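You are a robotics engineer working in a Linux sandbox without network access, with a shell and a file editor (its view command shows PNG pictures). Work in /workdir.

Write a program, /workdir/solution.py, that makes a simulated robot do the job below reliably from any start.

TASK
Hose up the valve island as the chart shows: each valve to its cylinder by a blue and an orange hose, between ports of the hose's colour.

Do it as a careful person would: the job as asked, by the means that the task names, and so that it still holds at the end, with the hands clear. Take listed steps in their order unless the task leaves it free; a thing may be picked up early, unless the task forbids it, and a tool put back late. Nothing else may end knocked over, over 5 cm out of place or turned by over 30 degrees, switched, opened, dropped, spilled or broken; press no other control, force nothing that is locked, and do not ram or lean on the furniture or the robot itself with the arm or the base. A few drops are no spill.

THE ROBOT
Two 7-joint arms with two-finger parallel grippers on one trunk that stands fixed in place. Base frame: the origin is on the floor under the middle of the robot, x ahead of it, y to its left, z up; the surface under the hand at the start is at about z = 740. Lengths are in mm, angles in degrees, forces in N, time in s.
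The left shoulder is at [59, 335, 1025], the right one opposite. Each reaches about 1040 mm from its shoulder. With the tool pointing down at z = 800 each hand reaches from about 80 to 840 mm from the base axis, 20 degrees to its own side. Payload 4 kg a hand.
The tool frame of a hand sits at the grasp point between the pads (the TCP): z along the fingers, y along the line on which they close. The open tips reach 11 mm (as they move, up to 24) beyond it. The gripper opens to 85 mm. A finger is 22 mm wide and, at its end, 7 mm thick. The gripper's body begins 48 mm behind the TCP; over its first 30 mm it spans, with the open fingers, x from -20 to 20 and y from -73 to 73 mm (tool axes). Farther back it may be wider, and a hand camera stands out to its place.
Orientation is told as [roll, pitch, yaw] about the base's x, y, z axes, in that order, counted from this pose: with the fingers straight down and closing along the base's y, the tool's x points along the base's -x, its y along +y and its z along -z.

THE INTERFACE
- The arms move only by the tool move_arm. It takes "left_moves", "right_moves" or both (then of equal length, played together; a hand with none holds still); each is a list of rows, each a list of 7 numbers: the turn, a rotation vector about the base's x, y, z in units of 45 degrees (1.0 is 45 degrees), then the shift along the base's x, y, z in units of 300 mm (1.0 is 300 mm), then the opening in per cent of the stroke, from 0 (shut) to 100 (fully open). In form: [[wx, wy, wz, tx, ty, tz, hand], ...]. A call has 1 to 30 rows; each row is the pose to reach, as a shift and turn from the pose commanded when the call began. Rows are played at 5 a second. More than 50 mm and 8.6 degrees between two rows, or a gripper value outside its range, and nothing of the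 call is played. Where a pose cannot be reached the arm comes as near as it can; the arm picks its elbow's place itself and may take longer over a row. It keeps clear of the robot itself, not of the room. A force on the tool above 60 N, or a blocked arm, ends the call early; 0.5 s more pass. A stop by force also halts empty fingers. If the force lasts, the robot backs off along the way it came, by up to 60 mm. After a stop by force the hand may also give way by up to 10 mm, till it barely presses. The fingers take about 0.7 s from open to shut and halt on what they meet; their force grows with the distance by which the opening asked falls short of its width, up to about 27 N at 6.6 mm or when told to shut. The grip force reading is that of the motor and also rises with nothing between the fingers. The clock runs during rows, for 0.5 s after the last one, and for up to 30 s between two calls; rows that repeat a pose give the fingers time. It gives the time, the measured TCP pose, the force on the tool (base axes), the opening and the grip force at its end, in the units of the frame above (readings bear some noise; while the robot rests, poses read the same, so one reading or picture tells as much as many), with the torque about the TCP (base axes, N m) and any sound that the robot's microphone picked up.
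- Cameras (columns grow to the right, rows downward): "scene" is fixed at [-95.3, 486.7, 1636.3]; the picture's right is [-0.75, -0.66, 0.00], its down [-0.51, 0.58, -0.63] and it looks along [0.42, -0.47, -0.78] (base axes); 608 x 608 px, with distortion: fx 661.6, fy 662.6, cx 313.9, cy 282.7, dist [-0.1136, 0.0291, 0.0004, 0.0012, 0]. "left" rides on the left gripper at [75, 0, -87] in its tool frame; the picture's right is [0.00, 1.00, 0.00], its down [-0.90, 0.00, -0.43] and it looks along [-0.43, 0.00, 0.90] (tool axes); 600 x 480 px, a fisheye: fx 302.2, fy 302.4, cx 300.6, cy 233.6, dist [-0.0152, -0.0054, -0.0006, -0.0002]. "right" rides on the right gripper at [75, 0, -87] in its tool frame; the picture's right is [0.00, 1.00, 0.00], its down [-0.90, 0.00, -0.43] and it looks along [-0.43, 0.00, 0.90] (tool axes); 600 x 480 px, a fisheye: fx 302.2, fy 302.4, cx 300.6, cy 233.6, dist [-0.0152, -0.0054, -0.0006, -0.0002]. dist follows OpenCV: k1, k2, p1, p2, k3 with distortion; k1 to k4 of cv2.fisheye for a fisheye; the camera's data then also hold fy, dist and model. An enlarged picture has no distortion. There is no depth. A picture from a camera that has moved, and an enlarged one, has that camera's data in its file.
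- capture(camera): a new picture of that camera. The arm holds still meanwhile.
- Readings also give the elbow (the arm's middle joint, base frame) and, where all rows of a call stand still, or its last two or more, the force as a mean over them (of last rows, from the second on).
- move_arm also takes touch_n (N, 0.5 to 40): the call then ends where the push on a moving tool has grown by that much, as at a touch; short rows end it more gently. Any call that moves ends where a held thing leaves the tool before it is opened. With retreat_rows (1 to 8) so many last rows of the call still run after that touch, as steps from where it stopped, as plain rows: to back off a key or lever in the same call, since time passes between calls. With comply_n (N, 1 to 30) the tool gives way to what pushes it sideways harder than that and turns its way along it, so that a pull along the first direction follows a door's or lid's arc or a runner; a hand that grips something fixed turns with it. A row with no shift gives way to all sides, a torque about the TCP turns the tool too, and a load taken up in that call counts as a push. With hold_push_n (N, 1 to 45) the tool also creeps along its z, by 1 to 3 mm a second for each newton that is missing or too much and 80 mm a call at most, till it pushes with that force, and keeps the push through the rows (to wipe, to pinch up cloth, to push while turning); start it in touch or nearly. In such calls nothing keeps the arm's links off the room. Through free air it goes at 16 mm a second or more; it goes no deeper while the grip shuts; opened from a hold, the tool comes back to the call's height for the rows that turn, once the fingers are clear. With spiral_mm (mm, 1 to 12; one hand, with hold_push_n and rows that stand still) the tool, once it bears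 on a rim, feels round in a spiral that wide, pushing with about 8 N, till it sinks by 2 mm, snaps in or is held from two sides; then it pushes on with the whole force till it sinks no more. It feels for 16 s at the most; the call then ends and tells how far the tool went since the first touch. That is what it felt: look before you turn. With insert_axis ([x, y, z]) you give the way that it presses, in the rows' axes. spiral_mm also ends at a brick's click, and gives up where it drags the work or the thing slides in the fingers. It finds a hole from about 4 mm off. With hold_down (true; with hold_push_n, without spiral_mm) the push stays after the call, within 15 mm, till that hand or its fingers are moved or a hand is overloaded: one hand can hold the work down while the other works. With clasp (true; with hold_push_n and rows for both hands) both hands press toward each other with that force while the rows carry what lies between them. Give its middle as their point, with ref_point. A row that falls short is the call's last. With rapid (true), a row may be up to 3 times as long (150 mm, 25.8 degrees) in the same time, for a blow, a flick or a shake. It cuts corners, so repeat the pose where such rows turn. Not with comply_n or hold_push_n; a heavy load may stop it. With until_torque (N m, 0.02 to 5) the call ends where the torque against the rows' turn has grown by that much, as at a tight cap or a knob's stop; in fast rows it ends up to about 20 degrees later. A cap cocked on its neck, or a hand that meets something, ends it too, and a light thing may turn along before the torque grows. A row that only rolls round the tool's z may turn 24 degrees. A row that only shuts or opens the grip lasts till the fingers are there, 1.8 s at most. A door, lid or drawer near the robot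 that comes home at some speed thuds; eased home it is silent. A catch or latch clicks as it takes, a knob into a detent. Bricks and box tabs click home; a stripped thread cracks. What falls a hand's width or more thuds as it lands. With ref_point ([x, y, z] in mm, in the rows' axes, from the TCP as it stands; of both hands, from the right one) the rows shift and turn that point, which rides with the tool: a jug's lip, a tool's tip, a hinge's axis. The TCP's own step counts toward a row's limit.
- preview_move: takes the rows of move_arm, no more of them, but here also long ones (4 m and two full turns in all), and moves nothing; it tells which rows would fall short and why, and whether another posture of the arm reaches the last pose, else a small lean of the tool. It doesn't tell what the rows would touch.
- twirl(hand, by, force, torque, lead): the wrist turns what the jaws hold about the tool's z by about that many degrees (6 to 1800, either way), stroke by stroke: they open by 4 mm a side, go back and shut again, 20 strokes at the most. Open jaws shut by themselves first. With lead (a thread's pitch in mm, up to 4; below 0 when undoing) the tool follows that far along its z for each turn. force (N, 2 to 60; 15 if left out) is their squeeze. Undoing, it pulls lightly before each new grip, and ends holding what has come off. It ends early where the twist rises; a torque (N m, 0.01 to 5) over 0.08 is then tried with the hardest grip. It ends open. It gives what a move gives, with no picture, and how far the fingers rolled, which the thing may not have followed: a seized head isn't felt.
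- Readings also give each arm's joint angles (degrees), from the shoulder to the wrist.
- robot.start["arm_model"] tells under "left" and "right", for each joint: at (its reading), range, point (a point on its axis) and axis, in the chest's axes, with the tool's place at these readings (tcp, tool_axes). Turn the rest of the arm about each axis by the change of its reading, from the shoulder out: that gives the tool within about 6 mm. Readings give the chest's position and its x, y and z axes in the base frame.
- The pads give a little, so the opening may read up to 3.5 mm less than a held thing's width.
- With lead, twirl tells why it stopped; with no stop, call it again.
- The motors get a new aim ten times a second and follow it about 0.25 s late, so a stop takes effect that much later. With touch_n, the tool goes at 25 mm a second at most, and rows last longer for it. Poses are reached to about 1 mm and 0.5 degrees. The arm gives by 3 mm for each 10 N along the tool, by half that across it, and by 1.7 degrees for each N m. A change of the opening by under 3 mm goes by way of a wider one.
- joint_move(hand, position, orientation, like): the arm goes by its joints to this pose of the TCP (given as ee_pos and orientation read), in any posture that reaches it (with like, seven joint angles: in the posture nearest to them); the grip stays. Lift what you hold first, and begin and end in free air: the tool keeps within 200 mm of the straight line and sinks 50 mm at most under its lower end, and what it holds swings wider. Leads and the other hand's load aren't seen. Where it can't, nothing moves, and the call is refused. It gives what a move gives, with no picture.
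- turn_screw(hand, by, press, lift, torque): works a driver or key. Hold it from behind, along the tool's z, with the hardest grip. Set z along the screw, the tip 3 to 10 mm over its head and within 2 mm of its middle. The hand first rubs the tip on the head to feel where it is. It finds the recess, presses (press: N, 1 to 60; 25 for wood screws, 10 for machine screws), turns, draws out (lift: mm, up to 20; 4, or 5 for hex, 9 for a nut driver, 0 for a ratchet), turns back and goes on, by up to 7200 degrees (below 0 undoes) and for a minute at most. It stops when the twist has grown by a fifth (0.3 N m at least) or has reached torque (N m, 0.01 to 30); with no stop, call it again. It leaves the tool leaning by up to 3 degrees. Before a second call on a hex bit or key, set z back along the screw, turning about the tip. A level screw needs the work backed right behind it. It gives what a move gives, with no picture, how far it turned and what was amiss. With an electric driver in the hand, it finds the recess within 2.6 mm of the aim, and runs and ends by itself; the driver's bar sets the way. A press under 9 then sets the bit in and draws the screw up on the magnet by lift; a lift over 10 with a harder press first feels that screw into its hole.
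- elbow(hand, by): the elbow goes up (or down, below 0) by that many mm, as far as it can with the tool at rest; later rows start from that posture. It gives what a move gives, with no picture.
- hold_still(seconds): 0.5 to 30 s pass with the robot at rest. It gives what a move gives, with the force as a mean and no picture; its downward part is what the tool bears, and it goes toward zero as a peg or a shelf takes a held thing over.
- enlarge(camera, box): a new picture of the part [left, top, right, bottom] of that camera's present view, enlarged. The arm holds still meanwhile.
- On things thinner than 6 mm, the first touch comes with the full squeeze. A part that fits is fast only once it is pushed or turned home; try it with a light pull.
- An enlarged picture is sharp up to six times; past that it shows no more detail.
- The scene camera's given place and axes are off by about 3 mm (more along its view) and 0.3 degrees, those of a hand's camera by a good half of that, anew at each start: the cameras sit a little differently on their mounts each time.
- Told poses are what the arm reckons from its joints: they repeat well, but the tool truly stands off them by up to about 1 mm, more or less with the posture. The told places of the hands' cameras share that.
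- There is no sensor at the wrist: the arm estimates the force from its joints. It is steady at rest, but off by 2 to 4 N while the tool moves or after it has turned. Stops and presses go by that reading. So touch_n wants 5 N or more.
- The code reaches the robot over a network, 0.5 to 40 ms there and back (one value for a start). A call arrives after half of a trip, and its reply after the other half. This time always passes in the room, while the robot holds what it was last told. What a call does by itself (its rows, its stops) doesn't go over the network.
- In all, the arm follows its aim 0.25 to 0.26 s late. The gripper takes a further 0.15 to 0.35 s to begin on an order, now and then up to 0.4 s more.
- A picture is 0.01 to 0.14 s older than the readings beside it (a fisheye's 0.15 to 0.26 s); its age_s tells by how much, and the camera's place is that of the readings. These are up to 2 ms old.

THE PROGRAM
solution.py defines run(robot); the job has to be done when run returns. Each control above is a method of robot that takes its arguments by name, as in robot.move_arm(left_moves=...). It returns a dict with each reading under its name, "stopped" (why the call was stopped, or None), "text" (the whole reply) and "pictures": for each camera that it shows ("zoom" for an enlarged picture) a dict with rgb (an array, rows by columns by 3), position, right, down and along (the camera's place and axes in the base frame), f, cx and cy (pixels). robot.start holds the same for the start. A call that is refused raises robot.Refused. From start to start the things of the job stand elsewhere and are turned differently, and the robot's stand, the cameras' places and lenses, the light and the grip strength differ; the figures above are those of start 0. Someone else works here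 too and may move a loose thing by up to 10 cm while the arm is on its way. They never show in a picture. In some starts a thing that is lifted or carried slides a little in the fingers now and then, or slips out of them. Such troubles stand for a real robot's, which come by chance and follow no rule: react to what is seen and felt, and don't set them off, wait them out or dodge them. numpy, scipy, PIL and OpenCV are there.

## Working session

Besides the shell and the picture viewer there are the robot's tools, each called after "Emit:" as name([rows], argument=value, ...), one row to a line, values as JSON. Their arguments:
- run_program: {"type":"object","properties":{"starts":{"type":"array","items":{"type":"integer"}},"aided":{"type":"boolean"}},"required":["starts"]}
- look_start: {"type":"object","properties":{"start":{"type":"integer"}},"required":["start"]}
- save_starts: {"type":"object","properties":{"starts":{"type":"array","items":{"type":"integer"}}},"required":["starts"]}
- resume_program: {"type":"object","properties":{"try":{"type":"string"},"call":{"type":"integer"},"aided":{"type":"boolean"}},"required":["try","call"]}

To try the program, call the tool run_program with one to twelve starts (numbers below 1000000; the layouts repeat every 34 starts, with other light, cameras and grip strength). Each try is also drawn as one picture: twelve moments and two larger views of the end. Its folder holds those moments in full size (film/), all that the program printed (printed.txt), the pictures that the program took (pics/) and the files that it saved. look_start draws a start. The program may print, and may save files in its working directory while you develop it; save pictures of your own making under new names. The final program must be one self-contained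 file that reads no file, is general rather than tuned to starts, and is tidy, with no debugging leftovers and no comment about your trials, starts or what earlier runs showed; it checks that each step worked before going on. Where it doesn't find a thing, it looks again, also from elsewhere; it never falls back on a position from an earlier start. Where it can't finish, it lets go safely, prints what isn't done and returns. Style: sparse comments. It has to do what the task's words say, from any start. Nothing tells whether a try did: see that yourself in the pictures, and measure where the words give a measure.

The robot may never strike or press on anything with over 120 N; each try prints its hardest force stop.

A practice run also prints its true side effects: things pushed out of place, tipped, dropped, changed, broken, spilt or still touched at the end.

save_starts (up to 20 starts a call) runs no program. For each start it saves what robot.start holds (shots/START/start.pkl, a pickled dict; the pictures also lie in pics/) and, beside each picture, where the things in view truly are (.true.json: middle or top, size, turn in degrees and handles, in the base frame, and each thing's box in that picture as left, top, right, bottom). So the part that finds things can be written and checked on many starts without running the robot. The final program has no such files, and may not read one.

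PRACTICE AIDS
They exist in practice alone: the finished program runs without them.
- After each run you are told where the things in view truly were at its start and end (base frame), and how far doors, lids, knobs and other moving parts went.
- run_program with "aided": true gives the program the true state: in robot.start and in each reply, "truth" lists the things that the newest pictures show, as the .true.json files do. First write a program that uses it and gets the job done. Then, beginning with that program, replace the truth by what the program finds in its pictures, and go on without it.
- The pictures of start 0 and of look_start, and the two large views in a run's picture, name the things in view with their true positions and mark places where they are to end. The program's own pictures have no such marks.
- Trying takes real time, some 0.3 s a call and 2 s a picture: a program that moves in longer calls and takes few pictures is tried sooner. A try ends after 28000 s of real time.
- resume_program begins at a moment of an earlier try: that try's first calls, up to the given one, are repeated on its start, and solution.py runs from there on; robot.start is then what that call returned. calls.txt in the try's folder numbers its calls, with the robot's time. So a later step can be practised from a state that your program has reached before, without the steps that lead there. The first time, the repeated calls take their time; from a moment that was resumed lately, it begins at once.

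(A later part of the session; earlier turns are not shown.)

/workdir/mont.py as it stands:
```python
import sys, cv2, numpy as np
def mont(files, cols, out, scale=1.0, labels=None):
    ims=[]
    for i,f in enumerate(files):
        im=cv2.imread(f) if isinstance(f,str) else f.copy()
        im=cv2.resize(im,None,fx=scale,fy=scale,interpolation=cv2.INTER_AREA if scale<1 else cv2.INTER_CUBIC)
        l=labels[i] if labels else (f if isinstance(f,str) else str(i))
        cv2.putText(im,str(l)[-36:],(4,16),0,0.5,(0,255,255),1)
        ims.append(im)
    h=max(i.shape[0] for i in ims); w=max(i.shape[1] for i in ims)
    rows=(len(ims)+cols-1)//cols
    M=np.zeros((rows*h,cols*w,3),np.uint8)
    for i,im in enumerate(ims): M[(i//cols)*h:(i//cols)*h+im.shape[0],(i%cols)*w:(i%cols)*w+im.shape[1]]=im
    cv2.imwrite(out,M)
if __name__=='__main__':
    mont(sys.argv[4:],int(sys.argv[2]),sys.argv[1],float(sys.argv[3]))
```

```bash
cd /workdir && cat src/h_job.py
```

```text
class Task(SimpleNamespace):
    """One way to take a plug somewhere: cost, hand, posture, hold, plug, and where to."""


def cheapest(tasks):
    return min(filter(None, tasks), key=lambda task: task.cost, default=None)


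class Job:
    def __init__(self, robot):
        self.rig = Rig(robot)
        self.plan = Planner(self.rig)
        self.bench = None

    def use(self, hand):
        if not self.plan.park(HANDS[hand == "left"]):
            raise GiveUp("the idle arm cannot be taken out of the way")

    def set_up(self):
        rig, plan = self.rig, self.plan
        views = [View(rig.robot.start["pictures"][h]) for h in HANDS]
        pairs = find_port_pairs(views, TABLE + BLOCK_HEIGHT)
        plan.choose_parking()
        for spot, hand in itertools.product(((600, -130), (500, 0), (650, -280)), HANDS[::-1]):
            if len(pairs) == 6:
                break
            self.use(hand)
            target = np.array([*spot, TABLE])
            if plan.view_from(hand, [target + [-150 - 50 * k, 0, 480] for k in range(3)], target):
                views.append(rig.look(hand))
                pairs = max(find_port_pairs(views[-1:], TABLE + BLOCK_HEIGHT),
                            find_port_pairs(views, TABLE + BLOCK_HEIGHT), key=lambda p: len(p) == 6)
        if len(pairs) != 6:
            raise GiveUp("the ports were not found")
        bench = plan.bench = Bench(pairs)
        middle, views = bench.local(pairs[:, 0])[:, 1].mean(), []
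        for hand in HANDS[::-1]:
            self.use(hand)
            s = SIDE[hand]
            for aim, (ahead, left, z), yaw in ((90, (-30, 100, 230), 180), (60, (-110, 140, 200), 90),
                                               (0, (-60, 150, 210), 240), (40, (-130, 20, 210), 30)):
                eyes = [bench.world(ahead - 40 * k, middle + (left + 50 * k) * s, bench.top + z + 15 * k) for k in range(4)]
                if plan.view_from(hand, eyes, bench.world(20, middle + aim * s, bench.top), yaw * s + np.array([0, 30, -30])):
                    views.append((hand, rig.look(hand)))
        pairs, rig.fix, counts = calibrate(views, pairs)
        self.bench = plan.bench = Bench(pairs)
        dbg("bench", self.bench.origin, self.bench.table, counts)

    def look_at(self, sight, spot, radius=195.0):
        """Adds two views of the spot to the sight."""
        bench, spot = self.bench, level(spot) + self.bench.table * UP
        busy = [h for h in HANDS if not self.plan.is_parked(h) and spot[1] * SIDE[h] > -150]
        near = "left" if spot[1] > 0 else "right"
        for hand in dict.fromkeys(busy + [near, HANDS[near == "left"]]):
            self.use(hand)
            views = []
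            for shift in (-60, 60):
                eye = spot + shift * bench.ahead + 400 * UP
                eye[0] = np.clip(eye[0], 330 + shift, bench.origin[0] + shift - 20)
                toward = unit(np.array([330, 250 * SIDE[hand], eye[2]]) - eye)
                if self.plan.view_from(hand, [eye + 60 * k * toward for k in range(4)], spot):
                    views.append(self.rig.look(hand, spot, radius))
            if len(views) == 2:
                return sight.add(views, spot, radius - 5)
        return sight

    def best(self, tasks):
        """The best of the tasks, which take one plug by one hold and lift it alike, with its arm; or None."""
        first, found = tasks[0], []
        grasp = first.hold.pose(first.plug.centre, first.axis)
        beginning = [raised(grasp, h) for h in (200, 90, 0, 35)] + [first.hold.pose(*at) for at in first.lift]
        endings = [self.way(t, t.hold) + self.finish(t, t.hold) for t in tasks]
        for hand in HANDS:
            choice = self.plan.choose(hand, 26.0, beginning, endings, [t.cost for t in tasks])
            if choice:
                cost = choice[0] + 0.5 * self.plan.is_parked(hand)
                found.append(Task(**{**vars(tasks[choice[1]]), "cost": cost, "hand": hand, "posture": choice[2]}))
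        return cheapest(found)

    @staticmethod
    def way(task, hold):
        return [hold.pose(*at) for at in task.way]

    def finish(self, task, hold):
        if task.port:
            return hold.insertion(self.bench.port(task.port), task.back)
        return [raised(self.way(task, hold)[-1], 160)]

    def plan_first(self, plug, tail, goals):
        """The best way to lift a loose hose and to put this plug into a port; goals are (cost, port, resting place)."""
        bench, tasks = self.bench, []
        lift = hoist(bench, plug, tail)
        for (cost, port, rest), lean in itertools.product(goals, LEANS):
            back, inward = turn(UP, lean) @ -bench.ahead, unit(level(bench.port(port) - rest))
            twist = wrap(bearing(back) - bearing(inward))
            for way in lay_down(bench, lift[-1], rest, inward):
                way += stand_up(bench, way[-1], bench.port(port), back)
                tasks.append(Task(cost=cost + (twist / 100) ** 2 + (lean / 60) ** 2, hold=SLANTED, plug=plug, axis=plug.axis,
                                  lift=lift, way=way, port=port, back=back, rest=rest))
        return self.best(tasks)

    def plan_second(self, plug, anchor, port):
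        """The best way to put the free plug of the hose that sits at the anchor into the port."""
        bench, tasks = self.bench, []
        inward = level(anchor - plug.centre)
        lift = [(level(plug.centre) + unit(inward) * max(norm(inward) - 260, 0) + (bench.table + 110) * UP, plug.axis)]
        for lean in LEANS:
            back = turn(UP, lean) @ -bench.ahead
            twist = wrap(bearing(back) - bearing(plug.axis))
            tasks.append(Task(cost=(twist / 70) ** 2 + (lean / 60) ** 2, hold=SLANTED, plug=plug, axis=plug.axis, lift=lift,
                              way=stand_up(bench, lift[-1], bench.port(port), back), port=port, back=back))
        return self.best(tasks)

    def plan_shift(self, plug, obstacles, anchor):
        """The best way to lay the free plug of the hose that sits at the anchor down at a clear place."""
        bench, here = self.bench, level(plug.centre)
        axes = np.array([turn(UP, a) @ -bench.ahead for a in range(-64, 65, 4)] * 2)
        places = level(anchor) + axes * np.repeat([245, 270], len(axes) // 2)[:, None]
        costs = place_cost(bench, places, obstacles) + norm(places - here) / 120 + 5 * (norm(places - here) < 30)
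        chosen = []
        for i in np.argsort(costs):
            if len(chosen) < 5 and all(norm(places[i] - places[j]) > 35 for j in chosen):
                chosen.append(i)
        axis, height = unit(level(plug.axis) + 1e-3 * bench.left), max(bench.table + 85, plug.centre[2] + 35)
        ways = [[(places[i] + z * UP, axes[i]) for z in (bench.table + 85, bench.table + FLATS / 2 + 0.5)] for i in chosen]
        return cheapest(self.best([Task(cost=costs[i], hold=hold, plug=plug, axis=axis, lift=[(here + height * UP, axis)],
                                        way=way, port=None, rest=places[i]) for i, way in zip(chosen, ways)]) for hold in UPRIGHT)

    def look_closely(self, task):
        """From over the plug, two views across it; gives the sight and the plug as it lies now."""
        rig, plug, views = self.rig, task.plug, []
        p, r = raised(task.hold.pose(plug.centre, task.axis), 90 if task.hold is SLANTED else 130)
        for shift in (-28, 28):
            if rig.move(task.hand, [(p + shift * r[:, 1], r)]):
                return None, None
            views.append(rig.look(task.hand, plug.centre, 65))
        sight = Sight(self.bench).add(views, plug.centre, 62)
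        same = [q for q in sight.plugs if q.colour == plug.colour and norm(q.centre - plug.centre) < 15]
        return sight, next((q for q in same if task.hold is not SLANTED or q.axis @ plug.axis > 0.9), None)

    def grasp(self, task):
        """Shuts the fingers on the task's plug and lifts it; gives how far they stayed up, or None without a plug."""
        rig, hand, hold = self.rig, task.hand, task.hold
        self.use(hand)
        rig.opening[hand] = 85.0
        if not self.plan.go(hand, raised(hold.pose(task.plug.centre, task.axis), 200), task.posture):
            return dbg("cannot go")
        sight, plug = self.look_closely(task)
        if plug is None:
            return dbg("not there")
        axis = plug.axis if hold is SLANTED else task.axis
        pose, obstacles = hold.pose(plug.centre, axis), sight.obstacles(plug)
        ways = list(itertools.product((0.0,) if hold is SLANTED else (0.0, 4.0), (32.0, 27.0, 22.0)))
        rooms = [finger_room(raised(pose, up), obstacles, opening) for up, opening in ways]
        dbg("close", plug.resting, plug.dbg_raw[2:], plug.centre - task.plug.centre, np.array(rooms))
        if hold is SLANTED and max(rooms) < -0.5:
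            return dbg("no room")
        up, rig.opening[hand] = ways[int(np.argmax(np.minimum(rooms, 0.4)))]
        stop = rig.move(hand, [raised(pose, 16)]) or rig.move(hand, [raised(pose, up)], step=4, touch_n=8)
        up = rig.pose(hand)[0][2] - pose[0][2]
        if stop:
            dbg("descent", stop, up)
        if up < (3 if hold is SLANTED else 6):
            rig.grip(hand, 0.0)
            if 12.5 < rig.width(hand) < (17.0 if hold is SLANTED else 23.0):
                if rig.move(hand, [raised(rig.pose(hand), 30)], step=15) is None:
                    return up
        dbg("bad grip", rig.width(hand))
        self.let_go(hand, raised(pose, max(up, 0) + 1))
        return None

    def let_go(self, hand, pose):
        """Lowers what the hand holds to the pose, opens and rises."""
        self.rig.move(hand, [pose], step=10, touch_n=8)
        self.rig.grip(hand, 27.0)
        self.rig.move(hand, [raised(self.rig.pose(hand), 60)])
        self.withdraw(hand)

    def shift(self, task):
        dbg("SHIFT", task.hand, self.bench.local(task.plug.centre), self.bench.local(task.rest), task.cost)
        up = self.grasp(task)
        if up is None:
            return
        *path, down = [task.hold.pose(*at) for at in task.lift + task.way]
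        if self.rig.move(task.hand, path + [raised(down, 12)], step=20, swing=6):
            down, up = self.rig.pose(task.hand), 0
        self.let_go(task.hand, raised(down, max(up, 0)))

    def in_hand(self, hand, colour):
        """The hold as the hand's camera shows it, or None if the plug is gone or sits badly."""
        p, r = self.rig.pose(hand)
        centre, axes = p + r @ SLANTED.centre, SLANTED.axes @ r.T
        outline = Outline(self.rig.look(hand, centre + 3 * axes[0], 34), colour, centre)
        if not outline.found:
            return dbg("in hand: nothing")
        x = [*(axes @ (outline.middle - centre)), 0, 0, 0, CORNERS]
        free, misfit = refine([outline], lambda x: centre + held_marks(x) @ axes, x)
        x, rigid = refine([outline], lambda x: centre + held_marks(np.insert(x, 4, 0)) @ axes, np.delete(free, 4))
        dbg("in hand", x, rigid, "free", free[[0, 2, 4]], misfit, self.rig.width(hand))
        return Hold(SLANTED.centre + x[:3] @ SLANTED.axes, SLANTED.axis, SLANTED.back)

    def press(self, hand, seated, spiral):
        """Presses the plug into the port under it; tells whether it latched."""
        rig = self.rig
        rows = rig.rows(hand, [rig.pose(hand)] * 5)
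        reply = rig.call("move_arm", **{hand + "_moves": rows}, hold_push_n=20, spiral_mm=spiral, insert_axis=[0, 0, -1])
        home, push = rig.pose(hand), rig.now[hand + "_wrist_force"][2]
        dbg("pressed", home[0] - seated[0], "snap" in reply["text"], rig.width(hand), str(reply["stopped"])[-100:-50], push)
        if "snap" not in reply["text"] and home[0][2] - seated[0][2] > 1.5:
            return False
        for _ in range(5):
            rig.move(hand, [raised(rig.pose(hand), 2.0)])
            rise, pull = rig.pose(hand)[0][2] - home[0][2], -rig.now[hand + "_wrist_force"][2]
            if pull > 8 or rise > 3:
                break
        dbg("pull", rise, pull)
        return pull > 8 and rise < 3

    def plug_in(self, task):
        """Does the task; tells whether the plug then sits in its port."""
        rig, hand, bench = self.rig, task.hand, self.bench
        if self.grasp(task) is None:
            return False
        start = rig.pose(hand)
        hold = self.in_hand(hand, task.plug.colour)
        if hold is None:
            self.let_go(hand, raised(start, -30))
            return False
        path = [hold.pose(*at) for at in task.lift + task.way] + self.finish(task, hold)[:2]
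        stop = None
        for k, pose in enumerate(path):
            stop = stop or rig.move(hand, [pose], step=25, swing=6)
            observe(self, hand, k)
        if stop:
            dbg("carry", stop, rig.width(hand))
        for spiral in () if stop else (5, 8, 8):
            hold = self.in_hand(hand, task.plug.colour)
            if hold is None:
                break
            _, high, low, seated, away = hold.insertion(bench.port(task.port), task.back)
            if rig.move(hand, [high, low], step=8):
                break
            if self.press(hand, seated, spiral):
                bench.filled.add(task.port)
                rig.move(hand, [raised(rig.pose(hand), -2)])
                rig.grip(hand, 27.0)
                rig.move(hand, [away], step=15)
                self.withdraw(hand)
                observe(self, hand, "done")
                return True
            rig.move(hand, [raised(rig.pose(hand), high[0][2] - rig.pose(hand)[0][2])], step=8)
        raise GiveUp("insertion failed")

    def withdraw(self, hand):
        """Takes the open hand up and toward the robot, away from the hoses."""
        rig, bench = self.rig, self.bench
        p, r = rig.pose(hand)
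        upright = Rotation.align_vectors([-UP], [r[:, 2]])[0].as_matrix() @ r
        ahead, left, _ = bench.local(p)
        ways = [[(bench.world(min(ahead, v), left - r[:, 2] @ bench.left * 40, p[2] + 50), r),
                 (bench.world(min(ahead, v), left, bench.table + 260), turned)]
                for v in (-90, -60, -30, 100) for turned in (upright, r)]
        costs, _ = self.plan.direct(hand, ways)
        stop = rig.move(hand, ways[int(np.argmin(costs + 0.3 * np.arange(len(ways))))])
        if stop or not np.isfinite(costs.min()):
            dbg("withdraw", stop, costs)

    def survey(self, colour, count):
        """Looks over the table until it has seen so many loose plugs of the colour."""
        sight, side = Sight(self.bench), 1 if colour == "blue" else -1
        spots = [(-115, 400), (-115, 110), (-115, -180), (-115, -460), (130, 400), (130, 0), (130, -400)]
        for ahead, left in spots:
            self.look_at(sight, self.bench.world(ahead, left * side - 20, 0))
            if sum(p.colour == colour for p in sight.plugs) >= count and left < 400:
                break
        return sight

    def first_end(self, colour, link, count):
        """Puts one plug of a loose hose into one of the link's ports; gives the task that did."""
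        bench, failed = self.bench, []
        ports = [(index, colour) for index in link]
        for _ in range(3):
            sight, options = self.survey(colour, count), []
            for plug in (p for p in sight.plugs if p.colour == colour):
                hose = trace_hose(sight.views, plug, bench.table)[0]
                obstacles, tail = sight.obstacles(plug, hose), hose[-1] + 19 * unit(hose[-1] - hose[-4])
                room = finger_room(SLANTED.pose(plug.centre, plug.axis), sight.obstacles(plug), 24)
                cost = max(4 - room, 0) * 2 + 6 * sum(norm(plug.centre - p) < 15 for p in failed)
                goals = [(cost + more, a, rest) for a, b in (ports, ports[::-1])
                         for more, rest in landing_places(bench, bench.port(a), bench.port(b), obstacles)]
                options.append((min(goal[0] for goal in goals), plug, tail, goals))
            task = None
            for least, plug, tail, goals in sorted(options, key=lambda option: option[0]):
                if task is None or task.cost > least + 4:
                    new = self.plan_first(plug, tail, goals)
                    dbg("  cand", bench.local(plug.centre), least, new and new.cost)
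                    task = cheapest([task, new])
            if task is None:
                raise GiveUp(f"no loose {colour} hose was found within reach")
            dbg("LEAD", task.hand, task.port, bench.local(task.plug.centre), "rest", bench.local(task.rest), "back", bearing(task.back), task.cost)
            if self.plug_in(task):
                return task
            failed.append(task.plug.centre)
        raise GiveUp(f"no {colour} plug could be put in")

    def find_free_end(self, anchor, colour, expected):
        """The sight, the loose plug whose hose leads to the anchor, and that hose."""
        bench, sight = self.bench, Sight(self.bench)
        top = anchor + (BODY + COLLAR) * UP
        around = [anchor + v * bench.ahead + u * bench.left for v in (-170, 70) for u in (-140, 140)]
        for spot in [expected + 0.3 * (anchor - expected)] + sorted(around, key=lambda p: norm(p - expected)):
            self.look_at(sight, spot)
            found = []
            for plug in sight.plugs:
                if plug.colour == colour and norm(plug.tail - top) < HOSE:
                    hose, tint = trace_hose(sight.views, plug, bench.table)
                    found.append((norm(hose[-12:] - top).min(), plug, hose))
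                    dbg("  cand", bench.local(plug.centre), plug.axis, plug.resting, norm(level(plug.centre - top)), found[-1][0], tint.mean(), hose[:, 2].max())
            miss, plug, hose = min(found, key=lambda f: f[0], default=(np.inf, None, None))
            if miss < 90:
                return sight, plug, hose
        raise GiveUp(f"the free end of a {colour} hose was not found")

    def second_end(self, first, port, expected):
        """Puts the free plug of the hose that sits in the first port into the other one."""
        bench, anchor, failed = self.bench, self.bench.port(first), []
        for _ in range(4):
            sight, plug, hose = self.find_free_end(anchor, port[1], expected)
            failures = sum(norm(plug.centre - p) < 15 for p in failed)
            task = failures % 2 == 0 and self.plan_second(plug, anchor, port)
            if task and task.cost < 20:
                dbg("TRAIL", task.hand, task.port, "back", bearing(task.back), task.cost)
                expected = plug.centre
                if self.plug_in(task):
                    return
            else:
                task = self.plan_shift(plug, sight.obstacles(plug, hose), anchor)
                if task is None:
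                    raise GiveUp(f"a {port[1]} plug lies out of reach")
                self.shift(task)
                expected = task.rest
            failed.append(plug.centre)
        raise GiveUp(f"a {port[1]} plug could not be put in")

    def work(self):
        self.set_up()
        chart = read_chart(self)
        links = sorted(chart, key=lambda link: (link[0] != self.bench.valves[1], -abs(link[0] - link[1])))
        for colour in ("blue", "orange"):
            for k, link in enumerate(links):
                task = self.first_end(colour, link, 2 * (len(links) - k))
                port = sum(link) - task.port[0], colour
                self.second_end(task.port, port, task.rest)
                self.bench.add_arch(task.port, port)


def run(robot):
    job = Job(robot)
    try:
        job.work()
    except GiveUp as reason:
        print("Not done:", reason)
    for hand in HANDS:
        job.plan.park(hand)
```

```bash
cd /workdir && ls runs | tail -30 && cat runs/013_start12/printed.txt | cut -c1-220 | grep -v obs | head -150
```

```text
003_start0
004_start0
005_start22
005_start26
005_start32
006_start26
006_start32
007_start11
007_start12
007_start20
008_start12
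009_start12
010_start12
011_start0
011_start12
012_start0
012_start12
013_start0
013_start12
[18 68s] calibration 0.04 [0.1 0.1 0.1] [2 5 8 8 8 8 8 8 6 8 4 4]
[18 68s] bench [ 569.5 -100.1    0. ] 739.99 [2 5 8 8 8 8 8 8 6 8 4 4]
[26 80s]   cand [-185.9  506.9  747. ] 0.56 3.08
[26 80s] LEAD right (2, 'blue') [-185.9  506.9  747. ] rest [-152.3 -192.4    0. ] back 155.08 3.08
[32 107s] close True [744.7  89.5   1.5  -3.3] [ 0.6 -1.5  0. ] [10.2 10.2 10.2]
[37 113s] in hand [ 0.2 -0.5 -0.  -0.5 -0.4 15.5] 0.15 free [-0.1  0.6 -3.3] 0.13 15.6
[60 138s] in hand [ 0.  -0.5  0.4 -0.7  0.4 15.3] 0.22 free [0.1 0.2 1.7] 0.21 15.6
[62 144s] pressed [-0.5  0.9 -0.6] True 15.6 and): it sank and bears again, or is held from two -0.3
[64 147s] pull 1.2 9.7
[73 159s]   cand [-191.3   54.7  747. ] [ 0. -1. -0.] True 237.72 428.28 -1.0 744.99
[73 159s]   cand [-161.3 -157.9  747. ] [-1.  -0.3  0. ] True 255.85 24.24 1.0 840.64
[73 159s] SHIFT right [-161.3 -157.9  747. ] [-198.4  126.7    0. ] 2.64
[78 167s] close True [746.9 197.3 -13.2   4.4] [ 1.9 -0.   1.3] [-1.2 -1.2 -1.2  2.8  2.8  2.8]
[91 188s]   cand [-75.4 101.  747. ] [-0.1 -1.   0. ] True 153.42 406.69 0.27 749.13
[91 188s]   cand [-191.2   54.4  747. ] [ 0. -1. -0.] True 237.53 424.69 0.53 745.04
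[91 188s]   cand [-199.3  125.3  747. ] [-0.8  0.7  0. ] True 270.08 43.49 0.5 829.76
[91 188s] TRAIL right (5, 'blue') back 155.08 0.6
[96 196s] close True [747.  139.1 -12.   -4.8] [ 1.4 -0.   1.2] [0.1 0.1 0.1]
[101 202s] in hand [ 0.  -0.5  1.7 -0.7 -1.1 15.6] 0.17 free [-0.2  2.4 -2.6] 0.15 15.6
[112 212s] in hand [-0.2 -0.5  2.1 -0.7 -1.  15.4] 0.15 free [-0.1  2.   1.7] 0.14 15.6
[114 218s] pressed [-0.5  0.9 -0.5] True 15.6 and): it sank and bears again, or is held from two -1.4
[116 220s] pull 1.1 10.8
[130 260s]   cand [-194.4  417.1  747. ] 0.56 3.03
[130 260s] LEAD right (1, 'blue') [-194.4  417.1  747. ] rest [-152.3 -154.4    0. ] back 155.08 3.03
[136 287s] close True [747.8  87.7   3.3  -4.7] [-0.6  0.2  0. ] [10.5 10.5 10.5]
[141 294s] in hand [-0.3 -0.5  0.6 -0.2 -0.  15.5] 0.18 free [-0.5  1.1 -2.2] 0.16 15.6
[164 318s] in hand [-0.5 -0.5  1.1 -0.4  0.6 15.3] 0.26 free [-0.4  1.   1.2] 0.25 15.6
[166 332s] pressed [ 0.6  2.3 -0.9] True 15.6 and): it sank and bears again, or is held from two -2.9
[167 333s] pull 0.1 8.6
[176 343s]   cand [-102.3 -163.5  747. ] [-0.7 -0.7  0. ] True 246.67 14.31 0.99 862.08
[176 343s] SHIFT right [-102.3 -163.5  747. ] [-202.6   72.     0. ] 2.66
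[181 355s] close True [747.6  46.9  -5.8   4.4] [-0.4 -0.2  0. ] [4.6 4.6 4.6 5.1 5.1 5.1]
[194 376s]   cand [-76.5 100.8 747. ] [-0.1 -1.  -0. ] True 132.39 363.47 0.09 744.76
[194 376s]   cand [-202.8   69.5  747. ] [-0.9  0.5 -0. ] True 244.81 42.57 0.73 818.84
[194 376s] TRAIL right (4, 'blue') back 155.08 0.94
[199 386s] close True [745.5 330.5  -1.9   3.9] [1.7 0.9 0. ] [10.2 10.2 10.2]
[204 393s] in hand [ 0.5 -0.4 -0.5  0.1 -0.3 15.6] 0.13 free [ 0.1  0.7 -3.7] 0.1 15.6
[215 402s] in hand [ 0.2 -0.4  0.3  0.1  0.  15.4] 0.17 free [0.3 0.2 1.8] 0.16 15.6
[217 408s] pressed [-0.   1.  -0.2] True 15.6 and): it sank and bears again, or is held from two -1.6
[219 410s] pull 1.4 10.1
[233 448s]   cand [-40.  463.8 747. ] 0.56 3.08
[233 448s] LEAD right (0, 'blue') [-40.  463.8 747. ] rest [-152.4   -7.5    0. ] back 155.08 3.08
[239 475s] close True [745.3  84.4   1.6   2.8] [ 0.6 -0.7  0. ] [10.7 10.7 10.7]
[244 482s] in hand [-0.  -0.5  0.2 -0.3 -1.3 15.5] 0.13 free [-0.2  0.6 -2.9] 0.11 15.6
[267 505s] in hand [-0.2 -0.4  0.6 -0.5  0.2 15.3] 0.14 free [-0.1  0.5  2.4] 0.13 15.6
[269 519s] pressed [ 0.4  2.1 -1.3] True 15.6 and): it sank and bears again, or is held from two -2.6
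[271 521s] pull 1.3 11.8
[280 534s]   cand [-130.7   -6.7  747. ] [-0.6 -0.8  0. ] True 256.48 26.71 1.0 844.67
[280 534s] TRAIL left (3, 'blue') back -154.92 2.03
[286 559s] close True [748.2  50.8  -3.3  -3.6] [-1.2  0.9  0. ] [10.9 10.9 10.9]
[291 566s] in hand [-0.1 -0.3  0.3  0.1 -3.4 15.5] 0.1 free [-0.5  1.4 -4.7] 0.06 15.6
[302 575s] in hand [-0.2 -0.3  0.6  0.3 -2.9 15.5] 0.16 free [-0.2  0.4  0.6] 0.27 15.6
[304 581s] pressed [-0.7 -0.8 -1.1] True 15.6 and): it sank and bears again, or is held from two 0.3
[306 583s] pull 0.9 9.4
[320 615s]   cand [-101.3 -356.3  747. ] 0.36 4.11
[320 615s] LEAD left (5, 'orange') [-101.3 -356.3  747. ] rest [-159.9  -14.9    0. ] back 155.08 4.11
[326 634s] close True [747.8 287.8   2.8  -4.2] [-1.1  1.2  0. ] [10.9 10.9 10.9]
[331 640s] in hand [ 0.3 -0.5  0.2 -0.6 -2.1 15.6] 0.14 free [ 0.2  0.4 -1. ] 0.13 15.6
[354 664s] in hand [ 0.2 -0.4  0.5  0.2 -1.3 15.5] 0.14 free [0.3 0.4 2.8] 0.12 15.6
[356 674s] pressed [-0.8  0.8 -2.1] True 15.6 and): it sank and bears again, or is held from two 1.7
[358 677s] pull 0.3 8.3
[368 702s]   cand [-170.9  -48.7  747. ] [-0.9  0.4  0. ] True 252.71 16.36 1.0 836.48
[368 702s]   cand [-197.6  -93.4  747. ] [-0.2  1.   0. ] True 243.02 230.02 -0.01 752.13
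[368 702s]   cand [-242.2 -112.6  747. ] [-0.1  1.   0. ] True 271.25 274.31 -0.18 744.75
[368 702s] SHIFT right [-170.9  -48.7  747. ] [-151.   -11.1    0. ] 1.2
[373 712s] close True [747.4 335.2  -0.7  -2.2] [1.3 1.1 0. ] [4.3 4.3 4.3 4.9 4.9 4.9]
[386 732s]   cand [-149.1   -9.1  747. ] [-0.8  0.6  0. ] True 270.54 44.54 0.58 821.88
[386 732s]   cand [-196.7  -92.6  747. ] [-0.2  1.   0. ] True 242.72 234.28 0.45 746.75
[386 732s]   cand [-241.1 -111.9  747. ] [-0.1  1.   0. ] True 270.64 287.24 0.55 744.99
[386 732s] TRAIL right (2, 'orange') back 155.08 0.68
[391 740s] close True [746.7 321.1  -2.2  -0.9] [ 0.8 -0.2  0. ] [10.7 10.7 10.7]
[396 746s] in hand [ 0.5 -0.4 -0.5  0.6 -0.4 15.6] 0.12 free [ 0.4 -0.1 -2.2] 0.1 15.6
[407 756s] in hand [ 0.4 -0.4  0.   0.6 -1.1 15.5] 0.16 free [ 0.5 -0.1  3. ] 0.13 15.6
[409 762s] pressed [-0.2  1.2 -0.4] True 15.6 and): it sank and bears again, or is held from two 0.2
[411 764s] pull 1.2 9.4
[424 782s]   cand [-168.6 -453.2  747. ] 0.36 17.24
[424 782s]   cand [-196.9  -92.5  747. ] 0.36 None
[424 782s]   cand [-217.1 -475.2  747. ] 0.36 13.22
[424 782s]   cand [-241.4 -111.8  747. ] 0.36 14.16
[424 782s] LEAD right (4, 'orange') [-217.1 -475.2  747. ] rest [-211.4   31.2    0. ] back 155.08 13.22
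[429 797s] close True [746.   93.9  -1.7  -1.2] [-1.   1.6  0. ] [10.1 10.1 10.1]
[434 804s] in hand [-0.1 -0.5 -0.3 -1.  -2.  15.6] 0.09 free [-0.3 -0.1 -1.4] 0.07 15.6
[457 829s] in hand [-0.2 -0.5 -0.2 -0.3 -2.  15.5] 0.12 free [-0.1 -0.2  2.6] 0.1 15.6
[459 834s] pressed [-0.5  0.9 -1. ] True 15.6 and): it sank and bears again, or is held from two -2.6
[461 837s] pull 1.9 12.3
[470 849s]   cand [-196.9  -91.9  747. ] [-0.2  1.   0. ] True 202.7 275.73 -0.15 746.95
[470 849s]   cand [-62.9 129.8 748.4] [-0.3  0.9 -0.3] True 277.0 48.85 0.58 847.61
Not done: a orange plug lies out of reach
```

```bash
cd /workdir && cat t11.py t18.py pic.py lg.py dev.py | head -220; ls runs/013_start12 runs/013_start12/film; ls -la runs | tail -8
```

```text
from dev import *; import time
exec(code()); np.set_printoptions(precision=2,suppress=True,linewidth=200)
def calib(run):
    f=f'tmp/cal_{run}.pkl'
    L=loadlog(run)
    if not os.path.exists(f):
        V=logviews(L,View); cal=[(h,v) for i,h,v in V if v.fisheye][:8]
        pairs=find_port_pairs([View(L[0][2]['pictures'][h]) for h in HANDS],788)
        pickle.dump(calibrate(cal,pairs)[:2],open(f,'wb'))
    P,fix=pickle.load(open(f,'rb'))
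    return L,Bench(P),{i:v for i,h,v in logviews(L,View,fix)}
if __name__=='__main__':
  L,b,V=calib('008_start12')
  c=np.array([378,-45.2,747.])
  for CORNERS in (15.4,16.2):
    O=[Outline(V[i],'blue',c) for i in (30,32)]
    for roll in (0,30): print(CORNERS,roll,refine(O,[*c,-89,0,roll]))
    for o in O: print('  single',refine([o],[*c,-89,0,30]))
  ims=[]
  for i in (37,40):
    v=V[i]; p,r=v.tool; H=Hold(); cen=p+r@H.centre; ax=r@H.axis; bk=r@H.back
    print('cam in hold frame',(v.origin-cen)@ax,(v.origin-cen)@bk,(v.origin-cen)@r[:,1])
    s,y=np.meshgrid(np.arange(32,-28,-.07),np.arange(-14,14,.07),indexing='ij')
    im=np.ascontiguousarray(v.sample(v.rgb,cen+s[...,None]*ax+y[...,None]*r[:,1]-3*bk)[...,::-1])
    for k in range(-25,31,5): cv2.putText(im,str(k),(0,int((32-k)/.07)),0,.5,(0,255,255)); cv2.line(im,(0,int((32-k)/.07)),(60,int((32-k)/.07)),(0,255,255))
    ims.append(im)
  for i in (30,32):
    v=V[i]; ax=heading(-89)
    im=np.ascontiguousarray(v.sample(v.rgb,c+s[...,None]*ax+y[...,None]*np.cross(ax,UP))[...,::-1])
    for k in range(-25,31,5): cv2.putText(im,str(k),(0,int((32-k)/.07)),0,.5,(0,255,255)); cv2.line(im,(0,int((32-k)/.07)),(60,int((32-k)/.07)),(0,255,255))
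    ims.append(im)
  from mont import mont; mont(ims,4,'tmp/a.png',1)
from t11 import *
import sys,time
L,b0,V=calib('013_start12')
class R: start=L[0][2]; Refused=Exception
for p in R.start['pictures'].values():
    for k in('position','right','down','along'): p[k]=np.array(p[k])
job=Job(R); job.plan.choose_parking()
def place(x,y):
    job.bench=job.plan.bench=Bench(b0.pairs-b0.origin+[x,y,0]); return job.bench
if __name__=='__main__':
  for x,y in eval(sys.argv[1]):
    b=place(x,y)
    for col in ('blue',):
      for A,B in ((2,5),(5,2),(3,0),(0,3)):
        out=[]
        for a in (-55,-40,-20,0,20,40,55):
            ax=turn(UP,a)@-b.ahead; pl=Plug(col,level(b.port((A,col)))+265*ax+747*UP,ax)
            t=job.plan_second(pl,b.port((A,col)),(B,col))
            out.append('%3d:%s'%(a,'  --  ' if t is None else '%s%5.1f'%(t.hand[0],t.cost)))
        print(x,y,col,A,B,' '.join(out),flush=True)
import sys
from dev import *
from mont import mont
L=loadlog(sys.argv[1],False); fs=[];lab=[]
for a in sys.argv[4:]:
    i=int(a)
    while L[i][0] not in('capture','enlarge'): i-=1
    fs.append(list(L[i][2]['pictures'].values())[0]['file']); lab.append(f"{i} {L[i][1]['camera']}")
mont(fs,int(sys.argv[2]),'tmp/a.png',float(sys.argv[3]),lab)
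import sys
from dev import *
L=loadlog(sys.argv[1],False); a,b=int(sys.argv[2]),int(sys.argv[3])
for i,(n,kw,r) in list(enumerate(L))[a:b+1]:
    if isinstance(r,str): print(i,n,kw,r); continue
    h='left' if ('left_moves' in kw or kw.get('hand')=='left' or kw.get('camera')=='left') else 'right'
    if n in('capture','enlarge'): print(i,n,kw,os.path.basename(list(r['pictures'].values())[0]['file'])); continue
    kw={k:v for k,v in kw.items() if k not in('position','orientation','like')}
    print(i,n,kw,r.get('time_s'),r[h+'_ee_pos'],r[h+'_orientation'],'F',r[h+'_wrist_force'],'w',r[h+'_width'],r[h+'_joint angles'] if len(sys.argv)>4 else '',repr(r['text'][:400]))
import numpy as np, cv2, json, glob, os, pickle
def load(path):
    path=path.replace('.png','')
    d=json.load(open(path+'.json'))
    for k in ('position','right','down','along'): d[k]=np.array(d[k],float)
    d['rgb']=cv2.imread(path+'.png')[:,:,::-1].copy()
    return d
def save(path,rgb): cv2.imwrite(path,rgb[:,:,::-1] if rgb.ndim==3 else rgb)
def loadlog(run,pics=True):
    d=sorted(glob.glob(f'runs/{run}'))[0]
    L=json.load(open(d+'/log.json'))
    files=sorted((f for f in glob.glob(d+'/pics/*.png') if not os.path.basename(f).startswith('000')),key=lambda f:int(os.path.basename(f).split('_')[0]))
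    k=0
    for i,(n,kw,r) in enumerate(L):
        if isinstance(r,dict):
            for c,p in r['pictures'].items():
                if i==0: f=d+f'/pics/000_{c}.png'
                else: f=files[k]; k+=1
                assert f.endswith(c+'.png'),(f,c)
                p['file']=f
                if pics: p['rgb']=cv2.imread(f)[:,:,::-1].copy()
    return L
SRC=['a_base','b_kin','c_ports','d_plan','e_plugs','f_chart','g_hold','h_job']
def code(): return ''.join(open(f'src/{n}.py').read() for n in SRC if os.path.exists(f'src/{n}.py'))
def dbg(*a): print(*a)
def logviews(L,View,fix=None):
    from scipy.spatial.transform import Rotation
    now=dict(L[0][2]); out=[]
    for i,(n,kw,r) in enumerate(L):
        if i==0 or not isinstance(r,dict): continue
        now.update(r)
        if n in('capture','enlarge') and kw['camera']!='scene':
            h=kw['camera']; tool=(np.array(now[h+'_ee_pos']),Rotation.from_euler('xyz',now[h+'_orientation'],degrees=True).as_matrix()@np.diag([-1,1,-1.]))
            S=L[0][2]; p0=np.array(S[h+'_ee_pos']); r0=Rotation.from_euler('xyz',S[h+'_orientation'],degrees=True).as_matrix()@np.diag([-1,1,-1.]); f=S['pictures'][h]
            pic=dict(list(r['pictures'].values())[0]); pic.update({k:tool[1]@r0.T@f[k] for k in('right','down','along')}); pic['position']=tool[0]+tool[1]@r0.T@(f['position']-p0)
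            out.append((i,h,View(pic,tool,fix and fix[h])))
    return out
runs/013_start12:
calls.txt
film
film.png
log.json
pics
printed.txt
solution.py

runs/013_start12/film:
00_0s.png
01_48s.png
02_78s.png
03_118s.png
04_155s.png
05_193s.png
06_278s.png
07_352s.png
08_448s.png
09_556s.png
10_737s.png
11_864s.png
drwxr-xr-x  4 agent agent 4096 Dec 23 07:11 009_start12
drwxr-xr-x  4 agent agent 4096 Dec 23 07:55 010_start12
drwxr-xr-x  4 agent agent 4096 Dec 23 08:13 011_start0
drwxr-xr-x  4 agent agent 4096 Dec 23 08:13 011_start12
drwxr-xr-x  4 agent agent 4096 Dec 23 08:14 012_start0
drwxr-xr-x  4 agent agent 4096 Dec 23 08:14 012_start12
drwxr-xr-x  4 agent agent 4096 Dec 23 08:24 013_start0
drwxr-xr-x  4 agent agent 4096 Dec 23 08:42 013_start12
```

View /workdir/runs/013_start12/film.png

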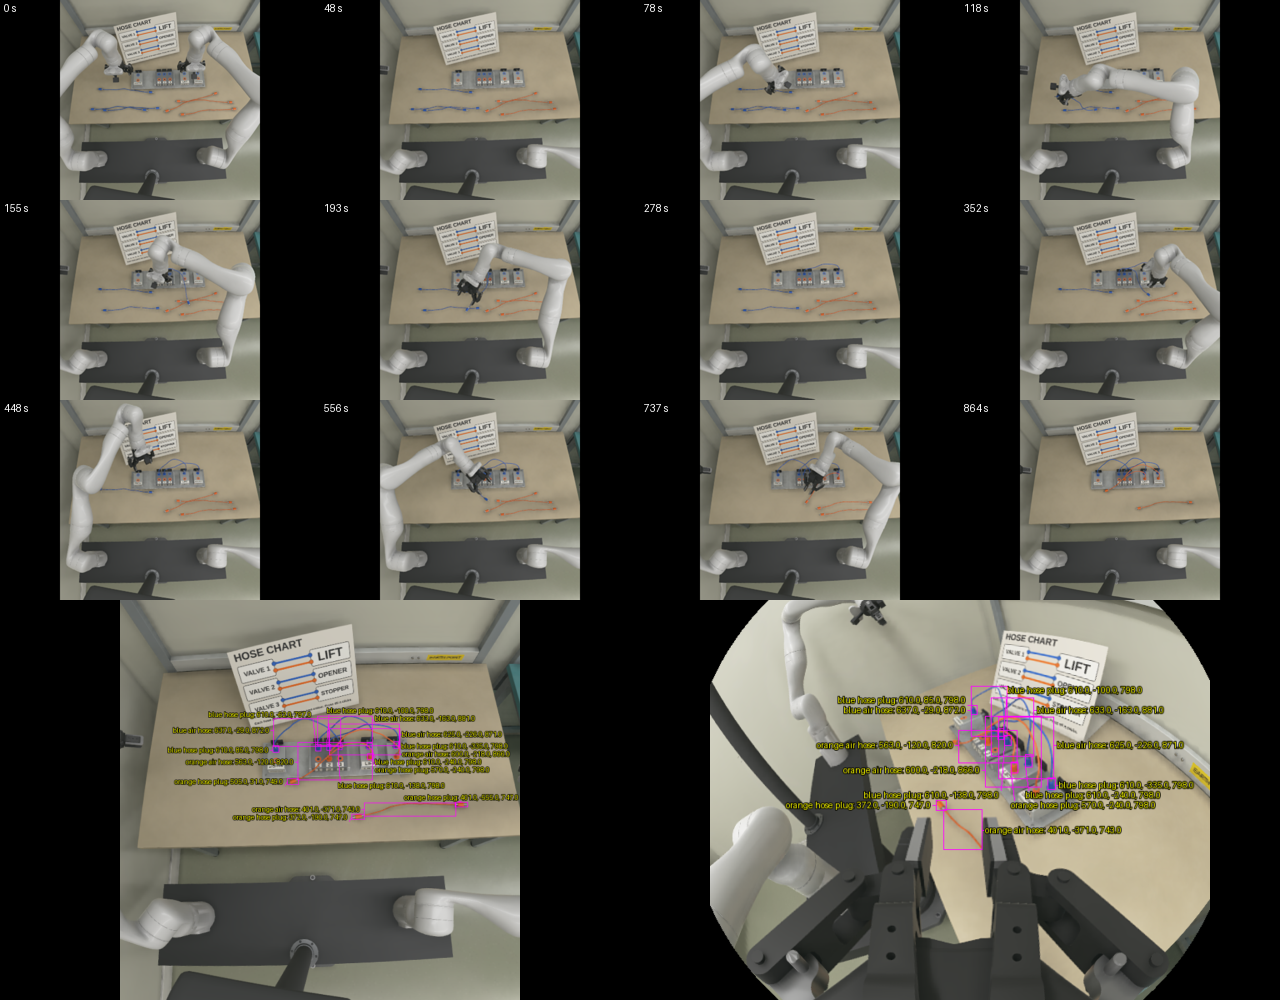

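```bash
cd /workdir && ls -la --time-style=full-iso runs/013_start0 runs/013_start12 runs/013_start12/film runs/013_start0/film| cut -c30-; ls -la --time-style=full-iso runs/013_start12/pics | sed -n '2,8p;$p'; cat runs/013_start0/printed.txt | grep -v obs | cut -c1-200
```

```text
4096 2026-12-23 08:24:56.307073460 +0000 .
4096 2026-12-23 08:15:54.487097793 +0000 ..
2867 1970-01-01 00:00:00.000000000 +0000 calls.txt
4096 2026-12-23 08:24:56.287073461 +0000 film
8899 1970-01-01 00:00:00.000000000 +0000 film.png
4364 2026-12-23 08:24:41.983074103 +0000 log.json
4096 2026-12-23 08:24:28.266046110 +0000 pics
2722 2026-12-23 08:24:32.343074536 +0000 printed.txt
2455 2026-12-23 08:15:50.274785479 +0000 solution.py



96 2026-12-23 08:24:56.287073461 +0000 .
96 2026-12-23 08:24:56.307073460 +0000 ..
64 1970-01-01 00:00:00.000000000 +0000 00_0s.png
82 1970-01-01 00:00:00.000000000 +0000 01_32s.png
55 1970-01-01 00:00:00.000000000 +0000 02_42s.png
46 1970-01-01 00:00:00.000000000 +0000 03_66s.png
69 1970-01-01 00:00:00.000000000 +0000 04_95s.png
94 1970-01-01 00:00:00.000000000 +0000 05_116s.png
57 1970-01-01 00:00:00.000000000 +0000 06_129s.png
49 1970-01-01 00:00:00.000000000 +0000 07_155s.png
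52 1970-01-01 00:00:00.000000000 +0000 08_185s.png
12 1970-01-01 00:00:00.000000000 +0000 09_222s.png
45 1970-01-01 00:00:00.000000000 +0000 10_250s.png
13 1970-01-01 00:00:00.000000000 +0000 11_284s.png



4096 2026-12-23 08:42:54.207025053 +0000 .
4096 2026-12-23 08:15:54.487097793 +0000 ..
9640 1970-01-01 00:00:00.000000000 +0000 calls.txt
4096 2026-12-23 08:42:54.155025055 +0000 film
7851 1970-01-01 00:00:00.000000000 +0000 film.png
2889 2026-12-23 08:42:13.831026866 +0000 log.json
2288 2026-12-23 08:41:59.243031741 +0000 pics
8411 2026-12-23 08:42:01.467027421 +0000 printed.txt
2455 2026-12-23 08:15:54.491459591 +0000 solution.py



96 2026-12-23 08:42:54.155025055 +0000 .
96 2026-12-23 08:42:54.207025053 +0000 ..
49 1970-01-01 00:00:00.000000000 +0000 00_0s.png
93 1970-01-01 00:00:00.000000000 +0000 01_48s.png
96 1970-01-01 00:00:00.000000000 +0000 02_78s.png
68 1970-01-01 00:00:00.000000000 +0000 03_118s.png
41 1970-01-01 00:00:00.000000000 +0000 04_155s.png
43 1970-01-01 00:00:00.000000000 +0000 05_193s.png
11 1970-01-01 00:00:00.000000000 +0000 06_278s.png
34 1970-01-01 00:00:00.000000000 +0000 07_352s.png
16 1970-01-01 00:00:00.000000000 +0000 08_448s.png
18 1970-01-01 00:00:00.000000000 +0000 09_556s.png
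55 1970-01-01 00:00:00.000000000 +0000 10_737s.png
97 1970-01-01 00:00:00.000000000 +0000 11_864s.png
drwxr-xr-x 2 agent agent  12288 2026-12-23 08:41:59.243031741 +0000 .
drwxr-xr-x 4 agent agent   4096 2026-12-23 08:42:54.207025053 +0000 ..
-rw-r--r-- 1 agent agent    270 1970-01-01 00:00:00.000000000 +0000 000_left.json
-rw-r--r-- 1 agent agent 439562 1970-01-01 00:00:00.000000000 +0000 000_left.png
-rw-r--r-- 1 agent agent    274 1970-01-01 00:00:00.000000000 +0000 000_right.json
-rw-r--r-- 1 agent agent 383819 1970-01-01 00:00:00.000000000 +0000 000_right.png
-rw-r--r-- 1 agent agent    275 1970-01-01 00:00:00.000000000 +0000 000_scene.json
-rw-r--r-- 1 agent agent 436695 1970-01-01 00:00:00.000000000 +0000 515_zoom.png
   REFUSED joint_move it found no way there; nothing moved
[19 66s] calibration 0.04 [0.2 0.1 0.1] [4 5 7 8 8 8 8 8 6 7 5 5]
[19 66s] bench [470.1 -99.6   0. ] 739.72 [4 5 7 8 8 8 8 8 6 7 5 5]
[27 79s]   cand [-238.   413.6  746.7] 0.56 3.82
[27 79s] LEAD right (2, 'blue') [-238.   413.6  746.7] rest [-152.3 -192.3    0. ] back 155.01 3.82
[33 104s] close True [747.2  94.5   2.   -4.1] [ 0.2 -0.9  0. ] [11. 11. 11.]
[38 111s] in hand [-0.1 -0.3  0.2  0.   1.2 15.5] 0.17 free [-0.3  0.7 -3. ] 0.14 15.6
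[61 136s] in hand [-0.2 -0.3  0.5 -0.2  1.2 15.4] 0.24 free [-0.1  0.3  2.6] 0.23 15.6
[63 141s] pressed [-1.   0.6 -1.3] True 15.6 and): it sank and bears again, or is held from two 0.7
[65 143s] pull 1.9 8.7
[74 155s]   cand [-108.7 -209.8  746.7] [-0.6 -0.8 -0. ] True 257.11 15.0 1.0 845.89
[74 155s] SHIFT right [-108.7 -209.8  746.7] [-140.7 -200.7    0. ] 3.1
[79 165s] close True [748.1  52.4  16.3  -3.3] [-0.5  0.4  1.6] [-0.9 -0.9 -0.9  3.1  3.1  3.1]
[92 185s]   cand [-140.2 -202.6  746.7] [-0.8 -0.6 -0. ] True 271.15 21.12 0.79 841.85
[92 185s] SHIFT right [-140.2 -202.6  746.7] [-147.7 -157.5    0. ] 3.31
[97 196s] close True [746.8  38.7   7.1  -1.7] [0.9 2.  0. ] [6.7 6.7 6.7 7.1 7.1 7.1]
[110 216s]   cand [-150.3 -162.6  746.7] [-1.  -0.2  0. ] True 250.3 75.82 0.92 899.45
[110 216s] SHIFT right [-150.3 -162.6  746.7] [-167.8  129.8    0. ] 3.21
[115 225s] close True [746.3 194.7 -13.   -3.6] [0.9 0.9 1.3] [14.  14.  14.  14.5 14.5 14.5]
[128 246s]   cand [-100.7   93.4  746.7] [ 0. -1.  0.] True 168.85 436.88 0.45 744.49
[128 246s]   cand [-147.6  119.1  756.1] [ 0.2 -1.  -0.1] False 222.28 449.9 0.33 756.19
[132 252s]   cand [-100.7   93.4  746.7] [ 0. -1.  0.] True 168.85 437.26 0.76 744.68
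[132 252s]   cand [-148.4  119.9  756.6] [ 0.2 -1.   0. ] False 223.39 452.26 0.58 753.28
[136 258s]   cand [-100.7   93.4  746.7] [ 0. -1.  0.] True 168.85 437.26 0.76 744.68
[136 258s]   cand [-148.4  119.9  756.6] [ 0.2 -1.   0. ] False 223.39 452.26 0.58 753.28
[140 264s]   cand [-100.7   93.4  746.7] [ 0. -1.  0.] True 168.85 435.99 0.79 747.23
[140 264s]   cand [-148.4  119.9  756.6] [ 0.2 -1.   0. ] False 223.39 452.26 0.58 753.28
[144 271s]   cand [-100.7   93.4  746.7] [ 0. -1.  0.] True 168.85 435.99 0.79 747.23
[144 271s]   cand [-148.4  119.9  756.6] [ 0.2 -1.   0. ] False 223.39 452.26 0.58 753.28
[144 271s]   cand [158.9 -69.6 814.1] [ 0.3  0.2 -0.9] False 137.8 244.13 0.67 1082.22
Not done: the free end of a blue hose was not found
```

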